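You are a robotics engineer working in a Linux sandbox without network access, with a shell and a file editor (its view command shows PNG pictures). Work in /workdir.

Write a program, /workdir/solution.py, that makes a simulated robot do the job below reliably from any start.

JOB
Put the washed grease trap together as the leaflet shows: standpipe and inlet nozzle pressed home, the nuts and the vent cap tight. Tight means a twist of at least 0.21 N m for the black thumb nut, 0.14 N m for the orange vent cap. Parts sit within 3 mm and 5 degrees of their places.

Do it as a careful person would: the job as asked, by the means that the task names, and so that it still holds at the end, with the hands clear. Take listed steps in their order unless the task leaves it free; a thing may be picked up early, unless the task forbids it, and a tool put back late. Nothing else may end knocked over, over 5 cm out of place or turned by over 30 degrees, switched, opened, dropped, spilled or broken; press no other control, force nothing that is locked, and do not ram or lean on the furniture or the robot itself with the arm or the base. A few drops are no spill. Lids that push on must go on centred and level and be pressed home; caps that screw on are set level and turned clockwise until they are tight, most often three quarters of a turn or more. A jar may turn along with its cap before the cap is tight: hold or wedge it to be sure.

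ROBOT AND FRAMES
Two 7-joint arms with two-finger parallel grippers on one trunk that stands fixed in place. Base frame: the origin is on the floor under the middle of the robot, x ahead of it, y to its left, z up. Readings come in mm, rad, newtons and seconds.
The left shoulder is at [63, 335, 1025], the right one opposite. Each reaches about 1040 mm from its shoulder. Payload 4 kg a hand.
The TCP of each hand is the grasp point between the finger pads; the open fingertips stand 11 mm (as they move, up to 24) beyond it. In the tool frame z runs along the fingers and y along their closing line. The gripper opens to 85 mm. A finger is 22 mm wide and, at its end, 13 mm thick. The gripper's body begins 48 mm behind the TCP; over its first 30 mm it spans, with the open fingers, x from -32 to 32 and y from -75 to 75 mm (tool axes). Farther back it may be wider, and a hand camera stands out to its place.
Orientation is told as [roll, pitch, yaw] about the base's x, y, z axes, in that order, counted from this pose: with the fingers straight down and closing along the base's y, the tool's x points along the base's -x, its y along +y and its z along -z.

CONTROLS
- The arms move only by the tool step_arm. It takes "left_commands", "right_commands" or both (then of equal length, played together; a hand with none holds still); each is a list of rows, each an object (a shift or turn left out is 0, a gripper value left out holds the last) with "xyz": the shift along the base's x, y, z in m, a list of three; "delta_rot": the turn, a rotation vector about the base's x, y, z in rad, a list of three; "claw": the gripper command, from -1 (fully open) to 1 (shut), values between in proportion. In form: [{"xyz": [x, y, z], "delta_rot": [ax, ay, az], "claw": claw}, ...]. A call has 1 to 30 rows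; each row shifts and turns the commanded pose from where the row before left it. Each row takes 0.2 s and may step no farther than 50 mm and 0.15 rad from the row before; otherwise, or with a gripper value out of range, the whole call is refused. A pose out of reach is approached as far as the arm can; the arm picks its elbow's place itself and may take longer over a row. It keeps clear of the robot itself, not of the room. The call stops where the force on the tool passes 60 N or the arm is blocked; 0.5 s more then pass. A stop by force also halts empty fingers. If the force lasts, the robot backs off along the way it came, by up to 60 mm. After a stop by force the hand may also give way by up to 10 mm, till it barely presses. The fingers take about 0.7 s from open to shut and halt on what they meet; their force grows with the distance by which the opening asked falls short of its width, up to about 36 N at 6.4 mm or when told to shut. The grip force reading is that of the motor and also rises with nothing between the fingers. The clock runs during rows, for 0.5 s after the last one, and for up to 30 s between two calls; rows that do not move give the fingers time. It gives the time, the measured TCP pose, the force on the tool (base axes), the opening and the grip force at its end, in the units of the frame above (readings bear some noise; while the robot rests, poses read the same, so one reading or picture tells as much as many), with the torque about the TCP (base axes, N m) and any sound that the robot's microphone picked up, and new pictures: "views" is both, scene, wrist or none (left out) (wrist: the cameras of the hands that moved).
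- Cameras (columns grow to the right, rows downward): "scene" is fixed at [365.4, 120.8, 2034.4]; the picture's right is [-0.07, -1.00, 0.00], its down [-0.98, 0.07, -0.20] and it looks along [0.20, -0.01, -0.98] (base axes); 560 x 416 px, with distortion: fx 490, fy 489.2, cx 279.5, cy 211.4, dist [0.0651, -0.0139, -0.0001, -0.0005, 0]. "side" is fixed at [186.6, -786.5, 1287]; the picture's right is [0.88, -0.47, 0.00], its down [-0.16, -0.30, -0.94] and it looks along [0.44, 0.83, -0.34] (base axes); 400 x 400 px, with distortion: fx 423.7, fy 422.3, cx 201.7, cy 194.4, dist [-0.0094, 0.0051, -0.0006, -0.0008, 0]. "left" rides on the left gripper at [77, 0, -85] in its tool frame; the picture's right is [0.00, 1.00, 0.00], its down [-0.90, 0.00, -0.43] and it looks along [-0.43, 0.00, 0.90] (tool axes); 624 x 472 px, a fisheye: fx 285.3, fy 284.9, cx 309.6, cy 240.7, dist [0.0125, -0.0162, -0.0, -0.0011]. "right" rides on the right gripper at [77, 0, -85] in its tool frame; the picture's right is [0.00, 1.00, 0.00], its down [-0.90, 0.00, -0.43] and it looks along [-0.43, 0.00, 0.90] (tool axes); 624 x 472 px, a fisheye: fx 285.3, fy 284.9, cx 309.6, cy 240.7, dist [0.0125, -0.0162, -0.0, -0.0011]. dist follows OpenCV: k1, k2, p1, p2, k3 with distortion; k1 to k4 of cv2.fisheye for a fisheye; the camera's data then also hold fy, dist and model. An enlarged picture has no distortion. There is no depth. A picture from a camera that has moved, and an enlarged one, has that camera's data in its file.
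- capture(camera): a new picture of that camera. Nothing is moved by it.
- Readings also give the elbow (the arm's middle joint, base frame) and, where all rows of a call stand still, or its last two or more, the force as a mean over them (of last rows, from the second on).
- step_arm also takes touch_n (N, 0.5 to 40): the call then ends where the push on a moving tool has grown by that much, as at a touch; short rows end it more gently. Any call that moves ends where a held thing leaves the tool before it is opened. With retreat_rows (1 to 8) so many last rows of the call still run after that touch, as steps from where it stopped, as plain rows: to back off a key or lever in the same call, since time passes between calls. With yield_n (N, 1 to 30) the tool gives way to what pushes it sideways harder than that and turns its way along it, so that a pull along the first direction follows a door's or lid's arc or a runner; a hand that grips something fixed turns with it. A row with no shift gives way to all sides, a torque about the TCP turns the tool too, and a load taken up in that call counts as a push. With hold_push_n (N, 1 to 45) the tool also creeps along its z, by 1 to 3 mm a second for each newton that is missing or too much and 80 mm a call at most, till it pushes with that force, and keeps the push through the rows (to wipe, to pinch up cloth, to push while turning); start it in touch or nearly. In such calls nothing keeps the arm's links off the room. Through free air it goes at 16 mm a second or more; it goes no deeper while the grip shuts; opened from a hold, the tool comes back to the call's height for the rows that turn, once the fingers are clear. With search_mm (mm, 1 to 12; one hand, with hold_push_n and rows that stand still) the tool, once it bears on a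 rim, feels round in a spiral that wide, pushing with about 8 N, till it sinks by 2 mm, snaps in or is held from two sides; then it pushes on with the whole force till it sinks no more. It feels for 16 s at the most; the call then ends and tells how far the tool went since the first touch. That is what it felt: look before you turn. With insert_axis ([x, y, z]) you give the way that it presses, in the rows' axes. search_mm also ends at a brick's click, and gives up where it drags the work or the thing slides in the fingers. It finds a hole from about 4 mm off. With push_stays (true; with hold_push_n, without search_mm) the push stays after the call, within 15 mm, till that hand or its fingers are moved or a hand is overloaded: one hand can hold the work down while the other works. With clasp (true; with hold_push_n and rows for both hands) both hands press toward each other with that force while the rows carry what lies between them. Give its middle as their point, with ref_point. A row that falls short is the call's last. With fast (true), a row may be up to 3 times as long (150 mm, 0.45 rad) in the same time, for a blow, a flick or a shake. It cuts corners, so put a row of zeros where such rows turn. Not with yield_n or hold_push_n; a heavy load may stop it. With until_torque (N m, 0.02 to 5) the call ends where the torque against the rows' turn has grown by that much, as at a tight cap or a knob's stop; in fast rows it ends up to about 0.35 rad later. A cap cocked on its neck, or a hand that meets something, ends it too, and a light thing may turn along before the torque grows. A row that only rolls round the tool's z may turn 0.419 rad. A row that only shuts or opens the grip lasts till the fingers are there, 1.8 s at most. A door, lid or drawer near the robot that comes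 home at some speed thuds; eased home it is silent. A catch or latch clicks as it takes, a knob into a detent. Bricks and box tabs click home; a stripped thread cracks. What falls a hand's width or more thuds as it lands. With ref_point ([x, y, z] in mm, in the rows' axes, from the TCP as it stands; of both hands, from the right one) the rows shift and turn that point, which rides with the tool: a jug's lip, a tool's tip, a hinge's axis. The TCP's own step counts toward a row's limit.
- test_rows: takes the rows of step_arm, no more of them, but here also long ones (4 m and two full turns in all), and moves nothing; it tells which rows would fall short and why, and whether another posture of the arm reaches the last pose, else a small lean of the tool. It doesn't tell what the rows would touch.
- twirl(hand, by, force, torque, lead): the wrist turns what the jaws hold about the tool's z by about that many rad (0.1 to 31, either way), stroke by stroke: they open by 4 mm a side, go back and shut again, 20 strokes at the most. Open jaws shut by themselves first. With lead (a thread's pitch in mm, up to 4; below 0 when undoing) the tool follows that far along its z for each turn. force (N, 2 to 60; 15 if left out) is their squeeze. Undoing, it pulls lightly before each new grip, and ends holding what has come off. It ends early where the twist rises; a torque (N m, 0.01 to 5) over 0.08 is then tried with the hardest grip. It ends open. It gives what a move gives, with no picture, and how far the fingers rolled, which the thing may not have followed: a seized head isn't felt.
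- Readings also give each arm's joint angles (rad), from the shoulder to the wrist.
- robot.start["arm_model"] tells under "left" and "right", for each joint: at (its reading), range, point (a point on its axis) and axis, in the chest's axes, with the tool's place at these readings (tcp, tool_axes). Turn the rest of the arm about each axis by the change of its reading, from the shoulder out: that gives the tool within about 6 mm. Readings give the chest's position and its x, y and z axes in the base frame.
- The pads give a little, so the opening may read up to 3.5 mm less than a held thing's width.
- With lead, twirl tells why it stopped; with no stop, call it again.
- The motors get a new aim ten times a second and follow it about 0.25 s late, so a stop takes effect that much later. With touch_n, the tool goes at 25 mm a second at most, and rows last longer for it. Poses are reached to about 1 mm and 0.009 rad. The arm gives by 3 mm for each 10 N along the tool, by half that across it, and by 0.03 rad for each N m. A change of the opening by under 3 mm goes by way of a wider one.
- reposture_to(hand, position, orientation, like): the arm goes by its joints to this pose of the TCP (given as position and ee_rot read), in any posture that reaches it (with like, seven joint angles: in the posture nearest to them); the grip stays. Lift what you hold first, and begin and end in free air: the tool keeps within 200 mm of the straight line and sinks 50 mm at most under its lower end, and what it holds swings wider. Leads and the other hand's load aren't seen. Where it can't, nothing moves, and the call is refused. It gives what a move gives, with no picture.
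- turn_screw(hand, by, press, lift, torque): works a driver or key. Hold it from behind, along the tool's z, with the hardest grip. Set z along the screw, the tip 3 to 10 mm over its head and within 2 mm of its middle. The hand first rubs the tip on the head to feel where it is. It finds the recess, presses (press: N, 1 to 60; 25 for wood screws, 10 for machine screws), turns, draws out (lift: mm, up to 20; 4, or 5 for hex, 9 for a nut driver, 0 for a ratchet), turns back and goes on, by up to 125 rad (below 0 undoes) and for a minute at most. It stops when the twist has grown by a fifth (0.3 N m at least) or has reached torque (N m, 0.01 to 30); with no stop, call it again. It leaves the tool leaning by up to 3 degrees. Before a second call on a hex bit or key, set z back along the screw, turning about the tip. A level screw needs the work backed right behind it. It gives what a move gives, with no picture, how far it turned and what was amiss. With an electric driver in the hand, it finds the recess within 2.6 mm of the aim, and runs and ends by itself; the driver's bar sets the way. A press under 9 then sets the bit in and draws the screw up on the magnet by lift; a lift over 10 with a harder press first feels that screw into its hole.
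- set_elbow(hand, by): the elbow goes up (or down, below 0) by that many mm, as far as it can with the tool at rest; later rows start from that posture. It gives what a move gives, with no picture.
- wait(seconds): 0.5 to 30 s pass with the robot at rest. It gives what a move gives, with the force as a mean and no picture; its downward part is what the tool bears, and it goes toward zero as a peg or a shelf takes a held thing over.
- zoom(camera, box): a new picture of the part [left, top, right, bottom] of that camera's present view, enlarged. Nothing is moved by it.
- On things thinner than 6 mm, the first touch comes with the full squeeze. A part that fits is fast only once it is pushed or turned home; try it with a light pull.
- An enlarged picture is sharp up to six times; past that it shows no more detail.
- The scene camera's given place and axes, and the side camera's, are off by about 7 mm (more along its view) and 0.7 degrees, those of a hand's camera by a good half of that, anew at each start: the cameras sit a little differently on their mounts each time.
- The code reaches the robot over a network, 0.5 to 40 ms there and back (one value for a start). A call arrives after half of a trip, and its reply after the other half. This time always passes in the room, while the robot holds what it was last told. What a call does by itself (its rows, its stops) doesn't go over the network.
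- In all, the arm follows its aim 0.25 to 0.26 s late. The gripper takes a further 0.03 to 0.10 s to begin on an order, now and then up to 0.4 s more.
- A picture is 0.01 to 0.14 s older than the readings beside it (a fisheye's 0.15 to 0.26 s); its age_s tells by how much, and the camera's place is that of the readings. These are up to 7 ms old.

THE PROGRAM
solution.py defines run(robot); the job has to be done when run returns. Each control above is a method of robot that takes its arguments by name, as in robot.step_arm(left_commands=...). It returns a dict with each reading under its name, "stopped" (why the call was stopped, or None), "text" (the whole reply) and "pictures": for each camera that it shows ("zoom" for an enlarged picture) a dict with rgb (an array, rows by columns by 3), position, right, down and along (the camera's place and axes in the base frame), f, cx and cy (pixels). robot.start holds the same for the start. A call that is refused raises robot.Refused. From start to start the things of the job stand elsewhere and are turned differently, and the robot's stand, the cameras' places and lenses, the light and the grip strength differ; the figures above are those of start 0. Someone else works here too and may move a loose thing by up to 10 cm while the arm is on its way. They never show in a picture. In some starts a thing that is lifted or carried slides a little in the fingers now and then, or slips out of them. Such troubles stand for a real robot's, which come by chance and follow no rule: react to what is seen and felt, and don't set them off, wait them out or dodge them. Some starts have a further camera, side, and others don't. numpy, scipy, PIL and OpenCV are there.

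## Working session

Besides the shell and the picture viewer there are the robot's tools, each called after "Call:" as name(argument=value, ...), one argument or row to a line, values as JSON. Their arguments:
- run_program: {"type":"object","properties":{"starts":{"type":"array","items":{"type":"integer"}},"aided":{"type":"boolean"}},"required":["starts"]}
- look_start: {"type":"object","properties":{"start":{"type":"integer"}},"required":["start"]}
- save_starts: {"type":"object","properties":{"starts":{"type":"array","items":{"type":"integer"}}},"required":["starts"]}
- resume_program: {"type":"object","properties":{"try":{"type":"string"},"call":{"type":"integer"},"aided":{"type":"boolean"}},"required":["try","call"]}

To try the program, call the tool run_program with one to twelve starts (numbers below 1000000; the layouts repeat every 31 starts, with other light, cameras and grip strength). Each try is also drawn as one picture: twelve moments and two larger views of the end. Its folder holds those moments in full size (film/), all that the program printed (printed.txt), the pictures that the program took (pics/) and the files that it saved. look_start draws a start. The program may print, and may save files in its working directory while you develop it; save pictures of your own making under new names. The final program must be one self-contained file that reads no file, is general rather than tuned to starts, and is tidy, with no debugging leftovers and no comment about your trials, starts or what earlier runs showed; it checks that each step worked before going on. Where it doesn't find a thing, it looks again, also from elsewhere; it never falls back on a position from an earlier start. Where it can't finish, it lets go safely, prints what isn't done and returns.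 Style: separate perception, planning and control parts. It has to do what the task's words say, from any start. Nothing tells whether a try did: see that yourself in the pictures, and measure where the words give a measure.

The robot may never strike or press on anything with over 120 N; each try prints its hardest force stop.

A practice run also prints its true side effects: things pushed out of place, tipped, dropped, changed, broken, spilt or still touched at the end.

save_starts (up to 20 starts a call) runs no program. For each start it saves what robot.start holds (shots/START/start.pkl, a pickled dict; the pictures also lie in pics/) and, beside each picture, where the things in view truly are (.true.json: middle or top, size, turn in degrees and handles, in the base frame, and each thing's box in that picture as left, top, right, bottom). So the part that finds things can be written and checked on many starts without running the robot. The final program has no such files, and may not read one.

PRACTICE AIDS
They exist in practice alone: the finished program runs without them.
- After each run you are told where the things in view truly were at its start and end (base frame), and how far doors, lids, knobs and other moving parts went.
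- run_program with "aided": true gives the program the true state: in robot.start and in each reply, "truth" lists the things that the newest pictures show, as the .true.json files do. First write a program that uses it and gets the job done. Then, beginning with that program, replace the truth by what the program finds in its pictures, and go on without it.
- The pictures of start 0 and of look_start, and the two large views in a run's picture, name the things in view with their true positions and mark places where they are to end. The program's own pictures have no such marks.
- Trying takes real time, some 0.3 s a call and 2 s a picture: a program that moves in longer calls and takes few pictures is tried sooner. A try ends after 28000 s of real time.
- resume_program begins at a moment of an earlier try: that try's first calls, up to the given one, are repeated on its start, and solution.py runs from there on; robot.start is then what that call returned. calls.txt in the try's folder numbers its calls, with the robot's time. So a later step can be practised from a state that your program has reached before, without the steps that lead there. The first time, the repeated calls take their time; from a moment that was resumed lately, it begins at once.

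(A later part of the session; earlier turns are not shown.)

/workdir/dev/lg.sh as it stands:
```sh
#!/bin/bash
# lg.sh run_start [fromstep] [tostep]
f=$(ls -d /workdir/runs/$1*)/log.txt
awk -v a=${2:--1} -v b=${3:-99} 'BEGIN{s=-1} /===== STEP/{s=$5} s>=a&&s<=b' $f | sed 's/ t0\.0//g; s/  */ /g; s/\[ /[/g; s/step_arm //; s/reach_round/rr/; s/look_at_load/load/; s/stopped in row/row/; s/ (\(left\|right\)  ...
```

```bash
cd /workdir; pkill -f "while true" ; free -m | head -2; ls runs/022_start0/pics | head -12 | tr '\n' ' '; dev/lg.sh 022_start2 7 11 | grep -v "picked" | cut -c1-150 | head -90
```

```text
               total        used        free      shared  buff/cache   available
Mem:            3987         363        2988          13         861        3623
000_left.json 000_left.png 000_right.json 000_right.png 000_scene.json 000_scene.png 000_side.json 000_side.png 006_left.json 006_left.png 010_right.json 010_right.png 640/740 c443 ===== STEP 7 thumb nut at call 443
640/743 c443 PLAN thumb nut (627.7,124.0,843.7) y0.0 -> (575.9,27.3,970.0) y-85.9 left head -90 lean 30 cant 0 end -26 m23
648/748 c447 fit61 rr thumb nut (627.3,124.4,843.1) y0.0 s0.98 n56 d[-0.5 0.4 -0.6] | err [0.3 0.4 -0.4] t0
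653/751 c451 fit62 rr thumb nut (627.3,124.5,841.8) y0.0 s0.97 n112 d[0.1 0. -1.3] | err [0.3 0.5 -1.7] t0
653/751 c451 fit63 rr thumb nut (627.4,124.4,841.9) y0.0 s0.93 n56 d[0.1 -0. 0.1] | err [0.4 0.4 -1.6] t0
664/761 c458 fit64 load thumb nut (576.7,27.7,1012.0) y64.0 t0.7 s0.94 n62 d[-0.5 0.4 -1.5] | err [-1.2 0.7 -3.5] t0
666/765 c462 fit65 track_base lid (667.8,-70.7,964.8) y-86.0 s0.79 n363 d[-0.1 -0.2 0. ] | err [-0.2 0.3 -0.7] y0.0 t0
669/768 c465 fit66 load thumb nut (577.6,28.1,989.9) y64.1 t0.4 s0.97 n62 d[-0.2 0.2 -1. ] | err [-0.4 0.1 -2.6] t0
673/772 c469 lower gap -1.9 xy [-0.3 -0.2] F [0.3, 0.6, 4.8]
676/775 c471 STROKE right lean 0 145..-75
688/781 c476 fit67 rr thumb nut (575.0,26.2,975.0) y64.1 s0.90 n62 d[-0.5 -0.9 0.9] | err [-1. -0.8 -0.5] t0
692/784 c480 fit68 rr thumb nut (575.3,26.4,975.5) y64.1 s0.92 n124 d[0.2 0.3 0.5] | err [-0.7 -0.6 0. ] t0
692/784 c480 fit69 rr thumb nut (575.2,26.5,975.4) y64.1 s0.97 n62 d[-0. 0. -0.1] | err [-0.8 -0.5 -0.1] t0
792/882 c521 # ['until_torque', 'fast'] row 10: the torque grew by the amount asked
803/894 c525 # ['until_torque'] row 13: the torque grew by the amount asked
807/898 c529 # ['until_torque'] row 3: the torque grew by the amount asked
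812/903 c536 fit70 check thumb nut (575.8,26.7,970.1) y0.0 s0.90 n124 d[0.5 0.3 0.1] | err [-0.2 -0.3 0.6] t0
812/903 c536 ===== STEP 8 thumb nut at call 536
812/905 c536 PLAN thumb nut (592.1,265.2,844.5) y0.0 -> (758.3,-170.3,970.0) y-85.9 right head 45 lean 25 cant 0 end 19 m35
819/909 c540 fit71 rr thumb nut (591.1,264.8,842.8) y0.0 s0.85 n62 d[-1. -0.3 -1.7] | err [-0.9 -0.2 -0.7] t0
824/912 c544 fit72 rr thumb nut (591.3,264.7,841.4) y0.0 s0.44 n124 d[0.2 -0.2 -1.4] | err [-58.7 -17.3 -2.1] t0
824/912 c544 fit73 rr thumb nut (591.1,264.8,842.8) y0.0 s0.00 n62 d[0. 0. 0.] | err [-58.9 -17.2 -0.7] t0
824/912 c544 !! the thumb nut is not between the fingers; looking again
842/925 c553 search thumb nut: ['(651.6,283.3,839.9) y0.0 s1.00 n124']
842/926 c553 PLAN thumb nut (651.6,283.3,839.9) y0.0 -> (758.3,-170.3,970.0) y-85.9 right head 45 lean 35 cant 0 end 19 m35
858/934 c559 fit74 rr thumb nut (649.7,282.1,839.8) y0.0 s0.98 n51 d[-1.9 -1.2 -0.1] | err [-0.3 0.1 -3.7] t0
863/938 c563 fit75 rr thumb nut (649.8,282.0,840.4) y0.0 s0.95 n102 d[0. -0.1 0.6] | err [-0.2 -0. -3.1] t0
863/938 c563 fit76 rr thumb nut (649.7,281.8,840.8) y0.0 s0.92 n51 d[-0.1 -0.1 0.4] | err [-0.3 -0.2 -2.7] t0
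876/950 c573 fit77 load thumb nut (760.2,-168.3,1016.5) y-25.6 t0.6 s0.88 n51 d[0.1 0.3 1.2] | err [-0.7 -0.3 -3. ] t1
885/959 c579 fit78 track_base lid (667.5,-70.3,964.8) y-86.0 s0.88 n288 d[-0.3 0.3 0. ] | err [-0.5 0.7 0.3] y0.0 t0
888/962 c582 fit79 load thumb nut (759.8,-167.2,995.0) y-25.6 t0.2 s0.80 n51 d[-0. 0.4 1.4] | err [-0.2 -0.2 -2.5] t1
897/970 c592 lower gap -2.7 xy [0.1 -0.4] F [-0.3, 0.1, -0.4]
899/972 c594 STROKE right lean 35 83..-57
909/977 c599 fit80 rr thumb nut (758.0,-170.5,972.7) y-25.7 s0.84 n51 d[-0.3 0.1 -0.6] | err [-1. -0.5 -2.8] t0
913/980 c603 fit81 rr thumb nut (757.8,-170.5,971.3) y-25.7 s0.74 n102 d[-0.1 -0. -1.3] | err [-1.2 -0.5 -4.2] t0
913/980 c603 fit82 rr thumb nut (757.8,-170.5,971.6) y-25.7 s0.73 n51 d[-0.1 -0. 0.3] | err [-1.2 -0.5 -3.9] t0
1080/1154 c669 # ['until_torque'] row 12: the torque grew by the amount asked
1087/1161 c673 # ['until_torque'] row 9: the torque grew by the amount asked
1090/1165 c677 # ['until_torque'] row 2: the torque grew by the amount asked
1096/1170 c684 fit83 check thumb nut (757.5,-170.8,967.2) y0.0 s0.74 n102 d[-0.3 -0.3 -2.8] | err [-0.5 0.2 -2.3] t0
1106/1176 c690 fit84 track_base lid (667.3,-70.7,964.8) y-86.0 s0.87 n313 d[-0.4 -0.2 0. ] | err [-0.7 0.3 0.3] y-0.0 t0
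1106/1176 c690 ===== STEP 9 thumb nut at call 690
1106/1178 c690 PLAN thumb nut (601.9,381.5,844.4) y0.0 -> (743.2,39.2,970.0) y-85.9 left head 75 lean 25 cant 0 end -26 m30
1123/1187 c696 fit85 rr thumb nut (601.8,380.9,843.8) y0.0 s0.90 n62 d[-0.1 -0.6 -0.6] | err [-0.2 -0.1 0.3] t0
1128/1190 c700 fit86 rr thumb nut (601.9,380.7,842.7) y0.0 s0.93 n124 d[0.1 -0.2 -1.1] | err [-0.1 -0.3 -0.8] t0
1128/1191 c700 fit87 rr thumb nut (602.0,380.5,842.4) y0.0 s0.92 n62 d[0.1 -0.2 -0.3] | err [0. -0.5 -1.1] t0
1140/1201 c707 fit88 load thumb nut (740.3,38.2,1012.8) y-100.5 t1.7 s0.93 n60 d[-1.1 0.3 -1.2] | err [-1.4 0.1 -2.7] t0
1150/1212 c713 fit89 track_base lid (667.2,-71.2,964.8) y-85.9 s0.75 n244 d[-0.3 -0.6 0. ] | err [-0.8 -0.2 0.3] y0.1 t0
1152/1216 c716 fit90 load thumb nut (740.5,38.4,991.9) y-100.5 t1.7 s0.93 n60 d[-1.3 0.2 -1.3] | err [-1.3 0.3 -2.6] t0
1157/1220 c720 # ['touch_n'] row 8: touch
1157/1220 c720 lower gap 4.2 xy [0.4 0.3] F [-0.2, 1.5, -0.5]
1160/1224 c721 # ['hold_push_n', 'search_mm', 'insert_axis'] the left tool went since the first touch: [-0.8, -0.6, -6.8] row 5: it sank and bears aga
1160/1225 c722 lower gap -2.8 xy [-0.5 0. ] F [-0.9, -0.9, 1.2]
1163/1228 c724 STROKE left lean 35 37..-83
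1173/1234 c729 fit91 rr thumb nut (743.3,38.9,972.8) y-101.3 s0.76 n51 d[0.8 -0.1 -0.4] | err [-0.7 -0.1 -2.7] t0
1177/1237 c733 fit92 rr thumb nut (743.2,38.9,974.4) y-101.3 s0.77 n102 d[-0.2 0. 1.6] | err [-0.8 -0.1 -1.1] t0
1177/1237 c733 fit93 rr thumb nut (743.0,38.8,974.3) y-101.3 s0.78 n51 d[-0.2 -0. -0.1] | err [-1. -0.2 -1.2] t0
1351/1456 c809 # ['until_torque'] row 5: the torque grew by the amount asked
1360/1470 c813 # ['until_torque'] row 18: the torque grew by the amount asked
1365/1477 c817 # ['until_torque'] row 3: the torque grew by the amount asked
1371/1483 c824 fit94 check thumb nut (742.2,39.7,966.9) y0.0 s0.81 n102 d[-1. 0.8 -3.1] | err [0.2 -0.3 -2.6] t0
1380/1491 c830 fit95 track_base lid (666.6,-71.1,964.8) y-85.9 s0.93 n151 d[-0.9 -0.3 0. ] | err [-0.4 -1.1 0.3] y0.1 t0
1380/1491 c830 !! the thumb nut is not quite in its place; trying again
1380/1492 c830 STROKE left lean 30 37..-83
1392/1500 c835 fit96 rr thumb nut (742.3,40.0,966.3) y0.0 s0.79 n62 d[0.2 0.4 -0.6] | err [0.3 0. -3.2] t0
1396/1503 c839 fit97 rr thumb nut (742.3,40.0,966.2) y0.0 s0.80 n117 d[-0. -0. -0.1] | err [0.3 -0. -3.3] t0
1396/1503 c839 fit98 rr thumb nut (742.3,39.6,966.6) y0.0 s0.79 n62 d[-0. -0.3 0.3] | err [0.3 -0.4 -2.9] t0
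1402/1509 c844 # ['until_torque'] row 5: the torque grew by the amount asked
1406/1515 c848 # ['until_torque'] row 3: the torque grew by the amount asked
1410/1521 c852 # ['until_torque'] row 3: the torque grew by the amount asked
1416/1526 c859 fit99 check thumb nut (742.2,38.9,966.1) y0.0 s0.75 n115 d[-0.1 -1.1 -3.9] | err [-0.8 -0.1 -3.4] t0
1426/1536 c865 fit100 track_base lid (666.7,-71.1,964.8) y-85.9 s0.90 n165 d[-0.5 -0.2 0. ] | err [-0.3 -1.1 0.3] y0.1 t0
1426/1536 c865 !! the thumb nut is not quite in its place; trying again
1426/1537 c865 STROKE left lean 30 36..-84
1437/1545 c870 fit101 rr thumb nut (742.2,39.6,966.6) y0.0 s0.73 n62 d[-0. 0.7 0.5] | err [-0.8 0.6 -2.9] t0
1441/1550 c874 fit102 rr thumb nut (742.4,39.8,968.1) y0.0 s0.78 n124 d[0.1 0.2 1.5] | err [-0.6 0.8 -1.4] t0
1441/1550 c874 fit103 rr thumb nut (742.0,39.8,968.0) y0.0 s0.84 n62 d[-0.3 0. -0.2] | err [-1. 0.8 -1.5] t0
1447/1555 c879 # ['until_torque'] row 3: the torque grew by the amount asked
1451/1561 c883 # ['until_torque'] row 3: the torque grew by the amount asked
1455/1567 c887 # ['until_torque'] row 3: the torque grew by the amount asked
1460/1574 c894 fit104 check thumb nut (741.6,39.2,965.8) y0.0 s0.85 n106 d[-0.8 -0.6 -4.2] | err [-1.4 -0.8 -3.7] t0
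1470/1585 c900 fit105 track_base lid (666.2,-70.5,964.8) y-86.2 s0.91 n160 d[-0.8 0.5 0. ] | err [-0.8 -0.5 0.3] y-0.2 t0
1470/1585 c900 !! the thumb nut is not quite in its place; trying again
1470/1585 c900 STROKE left lean 30 36..-84
1482/1597 c905 fit106 rr thumb nut (742.1,40.1,965.6) y0.0 s0.80 n55 d[0.5 0.9 -0.2] | err [-0.9 0.1 -3.9] t0
1486/1603 c909 fit107 rr thumb nut (742.1,40.0,966.8) y0.0 s0.80 n124 d[-0. -0.2 1.3] | err [-0.9 -0. -2.7] t0
1486/1603 c909 fit108 rr thumb nut (742.0,40.1,966.9) y0.0 s0.81 n62 d[-0.1 0.1 0.1] | err [-1. 0.1 -2.6] t0
1491/1613 c913 # ['until_torque'] row 3: the torque grew by the amount asked
1495/1624 c917 # ['until_torque'] row 3: the torque grew by the amount asked
1498/1634 c921 # ['until_torque'] row 3: the torque grew by the amount asked
```

```bash
cd /workdir; dev/lg.sh 022_start10 8 9 | grep -B12 -A8 TRUTH; grep -h "search blue\|search leaf" runs/022*/log.txt
```

```text
896/954 c561 fit67 rr thumb nut (383.9,-649.1,974.9) y-42.8 s0.92 n124 d[0.2 -0.2 0.6] | err [-1.1 -0.1 -0.6] t0
896/954 c561 fit68 rr thumb nut (383.8,-649.0,974.8) y-42.8 s0.90 n62 d[-0.1 0.1 -0.1] | err [-1.2 0. -0.7] t0
983/1042 c601 # ['until_torque', 'fast'] row 10: the torque grew by the amount asked
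998/1059 c605 # ['until_torque'] row 25: the torque grew by the amount asked
1007/1070 c609 # ['until_torque'] row 16: the torque grew by the amount asked
1013/1075 c616 fit69 check thumb nut (384.0,-649.3,969.5) y0.0 s0.93 n124 d[0.1 -0.2 -0.5] | err [-1. -0.3 -0. ] t0
1013/1075 c616 ===== STEP 9 thumb nut at call 616
1013/1076 c616 PLAN thumb nut (656.2,-84.0,841.0) y0.0 -> (527.3,-495.0,970.0) y-132.8 right head 45 lean 10 cant 0 end -13 m22
1021/1081 c620 fit70 rr thumb nut (656.5,-84.6,841.5) y0.0 s0.82 n57 d[0.3 -0.7 0.5] | err [0.5 0.4 2. ] t0
1026/1084 c624 fit71 rr thumb nut (656.3,-84.7,840.0) y0.0 s0.81 n113 d[-0.2 -0. -1.4] | err [0.3 0.3 0.5] t0
1026/1084 c624 fit72 rr thumb nut (656.4,-84.4,840.2) y0.0 s0.89 n56 d[0.1 0.2 0.2] | err [0.4 0.6 0.7] t0
1033/1090 c627 picked w 31.9 f 29.5
1039/1096 c630 @ TRUTH moved blue draining tray [684. -309. 846.] -> [705. -335. 846.] tilt 0
1039/1096 c630 fit73 load thumb nut (530.4,-496.1,1009.2) y-57.3 t2.5 s0.77 n62 d[3.4 -0.8 -5.1] | err [0.1 -1. -0.3] t11
1049/1105 c636 fit74 track_base lid (395.0,-514.9,964.8) y-132.7 s0.89 n192 d[0.3 -0.1 0. ] | err [0. 0.1 0.3] y0.3 t0
1051/1108 c639 fit75 load thumb nut (526.4,-494.5,990.3) y-57.2 t1.3 s0.84 n62 d[-0.4 0.2 -2. ] | err [-0.8 -0.5 -2.2] t8
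1057/1114 c644 # ['touch_n'] row 8: touch
1057/1114 c644 lower gap -0.7 xy [-1.3 -1.7] F [-0.9, -2.9, 1.1]
1059/1116 c646 STROKE right lean 0 90..-130
1069/1121 c651 fit76 rr thumb nut (527.3,-495.5,975.5) y-58.0 s0.94 n62 d[1.1 1.1 0.2] | err [0.3 -0.5 0. ] t0
1073/1124 c655 fit77 rr thumb nut (527.3,-495.6,976.0) y-58.0 s0.93 n124 d[0.1 -0.2 0.4] | err [0.3 -0.6 0.5] t0
239/351 c121  search blue tray: ['(683.1,-306.8,844.5) y-134.9 t0.0 s0.89 n1590']
239/359 c121  search leaflet: ['(516.0,-666.0,846.4) y-134.8 t0.0 s0.69 n539']
195/319 c106  search blue tray: ['(651.3,314.8,843.5) y89.9 t0.0 s0.83 n1589']
195/331 c106  search leaflet: ['(787.0,-61.5,845.6) y-89.9 t0.0 s0.72 n867']
181/326 c97  search blue tray: ['(701.2,265.0,843.1) y90.0 t0.0 s0.88 n1741']
181/335 c97  search leaflet: ['(537.7,662.4,842.1) y-90.1 t0.0 s0.60 n330']
```

```bash
cd /workdir && ls && ls dev && wc -l dev/p*.py && ls runs | tail -20 && ps aux | head -20
```

```text
__pycache__
dev
mont.py
pics
runs
shots
solution.py
start0
t1.py
v
b.sh
build.sh
d1.py
ed.py
lg.sh
m0.py
m1.py
m2.py
m3.py
m4.py
m5.py
m6.py
m7.py
m8.py
m9.py
mont.py
p1_geom.py
p2_shapes.py
p3_see.py
p4_kin.py
p5_plan.py
p6_ctrl.py
p7_job.py
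t1.py
t2.py
t3.py
tools.py
x0.py
x1.py
x2.py
x3.py
x5.npy
xh.py
  117 dev/p1_geom.py
  217 dev/p2_shapes.py
  405 dev/p3_see.py
   99 dev/p4_kin.py
  229 dev/p5_plan.py
  152 dev/p6_ctrl.py
  552 dev/p7_job.py
 1771 total
007_start15
008_start15
009_start15
010_start15
011_start15
012_start15
013_start15
014_start15
015_start15
016_start15
017_start15
018_start15
019_start1
020_start1
021_start1
021_start3
022_start0
022_start10
022_start15
022_start2
USER       PID %CPU %MEM    VSZ   RSS TTY      STAT START   TIME COMMAND
root         1  0.2  0.2  62052 11376 ?        S<Ll 08:09   0:35 /process_api --firecracker-init --addr 0.0.0.0:2024 --max-ws-buffer-size 32768 --block-local-connections --log-vsock-port 5002 --control-vsock-port 5001 --listen-vsock-port 2024 --tcp-readiness-only --auth-required
root         2  0.0  0.0      0     0 ?        S    08:09   0:00 [kthreadd]
root         3  0.0  0.0      0     0 ?        S    08:09   0:00 [pool_workqueue_release]
root         4  0.0  0.0      0     0 ?        I<   08:09   0:00 [kworker/R-rcu_gp]
root         5  0.0  0.0      0     0 ?        I<   08:09   0:00 [kworker/R-sync_wq]
root         6  0.0  0.0      0     0 ?        I<   08:09   0:00 [kworker/R-kvfree_rcu_reclaim]
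root         7  0.0  0.0      0     0 ?        I<   08:09   0:00 [kworker/R-slub_flushwq]
root         8  0.0  0.0      0     0 ?        I<   08:09   0:00 [kworker/R-netns]
root        10  0.0  0.0      0     0 ?        I<   08:09   0:00 [kworker/0:0H-kblockd]
root        12  0.0  0.0      0     0 ?        I    08:09   0:00 [kworker/u8:0-ext4-rsv-conversion]
root        13  0.0  0.0      0     0 ?        I<   08:09   0:00 [kworker/R-mm_percpu_wq]
root        14  0.0  0.0      0     0 ?        S    08:09   0:00 [ksoftirqd/0]
root        15  0.0  0.0      0     0 ?        I    08:09   0:00 [rcu_preempt]
root        16  0.0  0.0      0     0 ?        S    08:09   0:00 [rcu_exp_par_gp_kthread_worker/0]
root        17  0.0  0.0      0     0 ?        S    08:09   0:00 [rcu_exp_gp_kthread_worker]
root        18  0.0  0.0      0     0 ?        S    08:09   0:00 [migration/0]
root        19  0.0  0.0      0     0 ?        I<   08:09   0:00 [kworker/R-vmap_drain]
root        20  0.0  0.0      0     0 ?        I<   08:09   0:00 [kworker/R-vmap_drain_helpers]
root        21  0.0  0.0      0     0 ?        S    08:09   0:00 [cpuhp/0]
```

```bash
cd /workdir && cat dev/p1*.py dev/p2*.py
```

```text
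"""Puts the grease trap together as its leaflet shows.

The file has five parts: geometry, the shapes of the parts, perception, planning
and control; the job at the end strings them together. Lengths are in mm, angles
in rad, and a pose is a 4 x 4 matrix in the robot's base frame.
"""
import copy
import functools
import itertools
from dataclasses import dataclass, field

import cv2
import numpy as np
from scipy.ndimage import gaussian_filter1d, map_coordinates
from scipy.optimize import least_squares
from scipy.spatial.transform import Rotation

# ---------------------------------------------------------------------------
# Geometry
# ---------------------------------------------------------------------------

HANDS = ("left", "right")
UP = np.array([0.0, 0.0, 1.0])
DEG = np.pi / 180
FINGERS_DOWN = np.diag([1.0, -1.0, -1.0])
READING_ZERO = np.diag([-1.0, 1.0, -1.0])


class Failure(Exception):
    """A step did not work; the message says which and how."""


def other_hand(hand):
    return HANDS[1 - HANDS.index(hand)]


def unit(v):
    v = np.asarray(v, float)
    return v / np.maximum(np.linalg.norm(v, axis=-1, keepdims=True), 1e-9)


def length(v):
    return float(np.linalg.norm(v))


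def wrap(angle):
    return (angle + np.pi) % (2 * np.pi) - np.pi


def bearing(v):
    return float(np.arctan2(v[1], v[0]))


def rotation(vector):
    return cv2.Rodrigues(np.asarray(vector, float))[0]


def turn_between(a, b):
    """The rotation vector, in base axes, that takes pose a to pose b."""
    return Rotation.from_matrix(b[:3, :3] @ a[:3, :3].T).as_rotvec()


def pose(axes=np.eye(3), place=(0, 0, 0)):
    matrix = np.eye(4)
    matrix[:3, :3] = axes
    matrix[:3, 3] = place
    return matrix


def level(x=0.0, y=0.0, z=0.0, yaw=0.0):
    return pose(rotation(UP * yaw), (x, y, z))


def inverse(frame):
    return pose(frame[:3, :3].T, -frame[:3, :3].T @ frame[:3, 3])


def apply(frame, points):
    return np.asarray(points, float) @ frame[:3, :3].T + frame[:3, 3]


def shifted(frame, shift):
    return pose(frame[:3, :3], frame[:3, 3] + shift)


def raised(frame, height):
    return shifted(frame, UP * height)


def turned(frame, vector, about):
    """The pose after a turn (a rotation vector in base axes) about a point."""
    turn = rotation(vector)
    return pose(turn @ frame[:3, :3], about + turn @ (frame[:3, 3] - about))


def yaw_of(frame):
    return bearing(frame[:3, 0])


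def upright(frame):
    return level(*frame[:3, 3], yaw_of(frame))


def tilt_of(frame):
    return float(np.arccos(np.clip(frame[2, 2], -1, 1)))


def tool_axes(heading, lean=0.0):
    """Fingers down, the camera on the side of heading, the fingers leaning that way."""
    return rotation(UP * heading) @ rotation([0, -lean, 0]) @ FINGERS_DOWN


def between(a, b, share):
    axes = rotation(turn_between(a, b) * share) @ a[:3, :3]
    return pose(axes, a[:3, 3] + share * (b[:3, 3] - a[:3, 3]))


# ---------------------------------------------------------------------------
# Shapes. A part's frame lies in the middle of its foot, with z up. The tank's
# and the lid's x points to the outlet (red) end; a baffle's x is across it.
# ---------------------------------------------------------------------------

BENCH = 840.0
TANK_FLOOR = 7.0
FLANGE = 125.2
SLOTS = (-34.0, 4.0, 42.0)
SPIGOT = 88.0
STUDS = [(-105.0, -84.0), (105.0, 84.0), (-105.0, 84.0), (105.0, -84.0)]
STUD_TOP = 144.0
LID_PLATE = 6.0
INLET = -83.2
VENT = 88.0


@dataclass
class Solid:
    """A box, or an upright cylinder inscribed in that box."""

    frame: np.ndarray
    half: np.ndarray
    round: bool = False

    def at(self, frame):
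        return Solid(frame @ self.frame, self.half, self.round)

    def extent(self):
        """The half sizes of the box round it, along the axes that it is given in."""
        return np.abs(self.frame[:3, :3]) @ self.half

    def corners(self):
        if self.round:
            angles = np.arange(40) * np.pi / 20
            plan = np.column_stack([np.cos(angles), np.sin(angles)])
        else:
            plan = np.array([[1, 1], [-1, 1], [-1, -1], [1, -1]])
        points = [np.column_stack([plan, np.full(len(plan), z)]) for z in (-1, 1)]
        return apply(self.frame, np.vstack(points) * self.half)

    def skin(self, pitch=9.0):
        """Points spread over the surface."""
        counts = np.ceil(2 * self.half / pitch).astype(int) + 1
        grid = np.array(list(itertools.product(*[np.linspace(-1, 1, n) for n in counts])))
        grid = grid[np.abs(grid).max(axis=1) > 0.999]
        if self.round:
            square = np.abs(grid[:, :2]).max(axis=1, keepdims=True)
            grid[:, :2] = unit(grid[:, :2]) * square
        return apply(self.frame, grid * self.half)

    def distance(self, points):
        local = np.abs((points - self.frame[:3, 3]) @ self.frame[:3, :3])
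        if self.round:
            radial = np.hypot(local[:, 0], local[:, 1]) - self.half[0]
            over = np.column_stack([radial, local[:, 2] - self.half[2]])
        else:
            over = local - self.half
        return np.linalg.norm(np.maximum(over, 0), axis=1) + np.minimum(over.max(axis=1), 0)

    def hides(self, eye, ways):
        """Which of the ways from the eye (one in each column) pass through this solid's box."""
        axes = self.frame[:3, :3]
        start, ways = (eye - self.frame[:3, 3]) @ axes, axes.T @ ways + 1e-9
        one, other = (-self.half - start)[:, None] / ways, (self.half - start)[:, None] / ways
        enter = np.minimum(one, other).max(axis=0)
        leave = np.maximum(one, other).min(axis=0)
        return (enter < leave) & (enter > 0) & (enter < 0.995)


def box(x, y, z):
    low, high = np.array([sorted(x), sorted(y), sorted(z)], float).T
    return Solid(pose(place=(low + high) / 2), (high - low) / 2)


def cylinder(radius, z, x=0.0, y=0.0):
    half = np.array([radius, radius, (z[1] - z[0]) / 2])
    return Solid(level(x, y, (z[0] + z[1]) / 2), half, round=True)


@dataclass
class Piece:
    """A convex piece of a part, with the colour by which its outline shows."""

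    solid: Solid
    colour: str
    mark: bool = False


@dataclass
class Grip:
    """How a part is gripped: its width between the pads, how far the fingertips reach
    below its top, and its yaw of the closing line (None for a round part)."""

    width: float
    bite: float
    across: float = None

    @property
    def wide(self):
        return max(self.width + 18, 28)

    @property
    def loose(self):
        return self.width + 11


@dataclass(eq=False)
class Kind:
    """How a kind of thing looks, the room that it takes and how it is gripped.
    Symmetry counts the yaws at which it looks the same (0 if round); spots are points with
    their colours; least is how many outline points must be in view to know it; sway is how
    far it may lean about its y where it stands."""

    name: str
    pieces: list
    height: float
    grip: Grip = None
    symmetry: int = 0
    bulk: list = field(default_factory=list)
    spots: list = None
    least: int = 25
    sway: float = 0.0

    def __post_init__(self):
        self.bulk = self.bulk + [piece.solid for piece in self.pieces if not piece.mark]
        if self.spots is None:
            self.spots = [(apply(piece.solid.frame, [0, 0, 0.7 * piece.solid.half[2]]),
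                           piece.colour) for piece in self.pieces[:1]]
        self.spot = np.asarray(self.spots[0][0], float)

    def corners(self):
        return np.vstack([piece.solid.corners() for piece in self.pieces])

    def yaws(self, step=6 * DEG):
        return np.arange(0, 2 * np.pi / self.symmetry - 1e-6, step) if self.symmetry else [0.0]


def hole(radius, z, colour, x=0.0, y=0.0):
    return Piece(cylinder(radius, (z, z), x, y), colour, mark=True)


def rim(x, y, width, z):
    """Four walls of this width, just inside the rectangle of these half sizes."""
    return ([box((side * x, side * (x - width)), (-y, y), z) for side in (-1, 1)]
            + [box((-x, x), (side * y, side * (y - width)), z) for side in (-1, 1)])


def sticker(x, colour):
    return Piece(box(x, (-50, 50), (FLANGE, FLANGE)), colour, mark=True)


TANK = Kind("tank", [sticker((131, 148), "red"), sticker((-148, -131), "blue")], FLANGE,
            symmetry=1, least=150, bulk=rim(150, 95, 24, (0, FLANGE - 1))
            + [cylinder(3, (FLANGE, STUD_TOP), x, y) for x, y in STUDS]
            + [box((x - 7, x + 7), (59 * side, 71 * side), (TANK_FLOOR, 112))
               for x in SLOTS for side in (-1, 1)])
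GREEN = Kind("green baffle", [Piece(box((-2, 2), (-18, 18), (60, 114.5)), "green"),
                              Piece(box((-2, 2), (-69, 69), (0, 69)), "green")],
             115, Grip(4, 26, across=0), symmetry=2, sway=0.05)
YELLOW = Kind("yellow baffle", [Piece(box((-2, 2), (-69, 69), (30, 115)), "yellow")],
              115, Grip(4, 26, across=0), symmetry=2, sway=0.05,
              bulk=[box((-2, 2), (-69, 69), (0, 30))])
PIPE = Kind("standpipe", [Piece(cylinder(15.9, (0, 87.5)), "white"), hole(12.5, 88, "any")],
            88, Grip(31.5, 27))
BELL = Kind("siphon bell", [Piece(cylinder(22, (0, 50.5)), "red")], 52, Grip(43.5, 25))
BASKET = Kind("strainer basket", [Piece(box((-4.8, 4.8), (-66, 66), (44, 62.5)), "black")],
              63, Grip(10, 16, across=0), symmetry=2, bulk=[box((-39, 39), (-67.5, 67.5), (0, 44))],
              spots=[((0, y, 60), "black") for y in (0, -50, 50, -25, 25)])
LID = Kind("lid", [Piece(box((-39.7, 39.7), (-7.5, 7.5), (LID_PLATE, 31)), "black"),
                   Piece(cylinder(20, (LID_PLATE, 16), INLET), "blue")]
           + [hole(4, LID_PLATE, "hole", x, y) for x, y in STUDS],
           31, Grip(16, 19, across=90 * DEG), symmetry=1,
           bulk=[box((-150, 150), (-95, 95), (0, LID_PLATE - 1)), cylinder(4, (0, 19), VENT)],
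           spots=[((INLET - 17, 0, 15), "blue")] + [((x, 0, 27), "black") for x in (0, -30, 30)])
NUT = Kind("thumb nut", [Piece(cylinder(14.3, (4, 17)), "black"), hole(3.3, 17, "any")],
           17, Grip(29.5, 13.5))
CAP = Kind("vent cap", [Piece(cylinder(14.9, (2, 18.3)), "orange")], 19, Grip(29.7, 15))
NOZZLE = Kind("inlet nozzle", [Piece(cylinder(15.2, (17, 52)), "blue"),
                               Piece(cylinder(13.3, (0, 13)), "blue"),
                               Piece(cylinder(20, (12, 18)), "blue"), hole(11, 54.5, "black")],
              55, Grip(31.5, 28))

TRAY = Kind("blue tray", [Piece(box((-160, 160), (-162.5, 162.5), (9, 9)), "blue", mark=True)],
            12, symmetry=2, bulk=rim(160, 162.5, 7, (0, 12)), spots=[((155, 0, 9), "blue")])
SHEET = box((-210, 210), (-1, 1), (0, 297)).at(pose(rotation([-26.4 * DEG, 0, 0])))
LEAFLET = Kind("leaflet", [Piece(SHEET, "white")], 266, symmetry=1,
               spots=[(apply(SHEET.frame, [190, 0, 130]), "white")])
RACK_POSTS = [box((-11, 11), (46 * side, 69 * side), (0, 30)) for side in (-1, 1)]


def fingertip(opening):
    """How far the fingertips stand beyond the TCP."""
    return np.sqrt(57.5 ** 2 - (opening / 2 - 5.5) ** 2) - 33


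def finger_solids(opening):
    gap, tip = opening / 2, fingertip(opening)
    solids = []
    for side in (-1, 1):
        solids += [box((-11, 11), (gap * side, (gap + 13) * side), (tip - 38, tip)),
                   box((-14, 14), (gap * side, (gap + 21) * side), (tip - 46, tip - 30)),
                   box((-20, 20), (gap * side, (gap + 32) * side), (tip - 60, tip - 42))]
    return solids


def hand_solids(opening):
    """The gripper and the wrist in the tool frame, without the camera."""
    knuckle = max(opening / 2 + 32, 62)
    return finger_solids(opening) + [box((-20, 20), (-knuckle, knuckle), (-90, -44)),
                                     box((-32, 32), (-42, 42), (-78, -48)),
                                     cylinder(42, (-150, -78)), cylinder(48, (-330, -150))]


CAMERA_BODY = box((30, 102), (-24, 24), (-150, -74))
```

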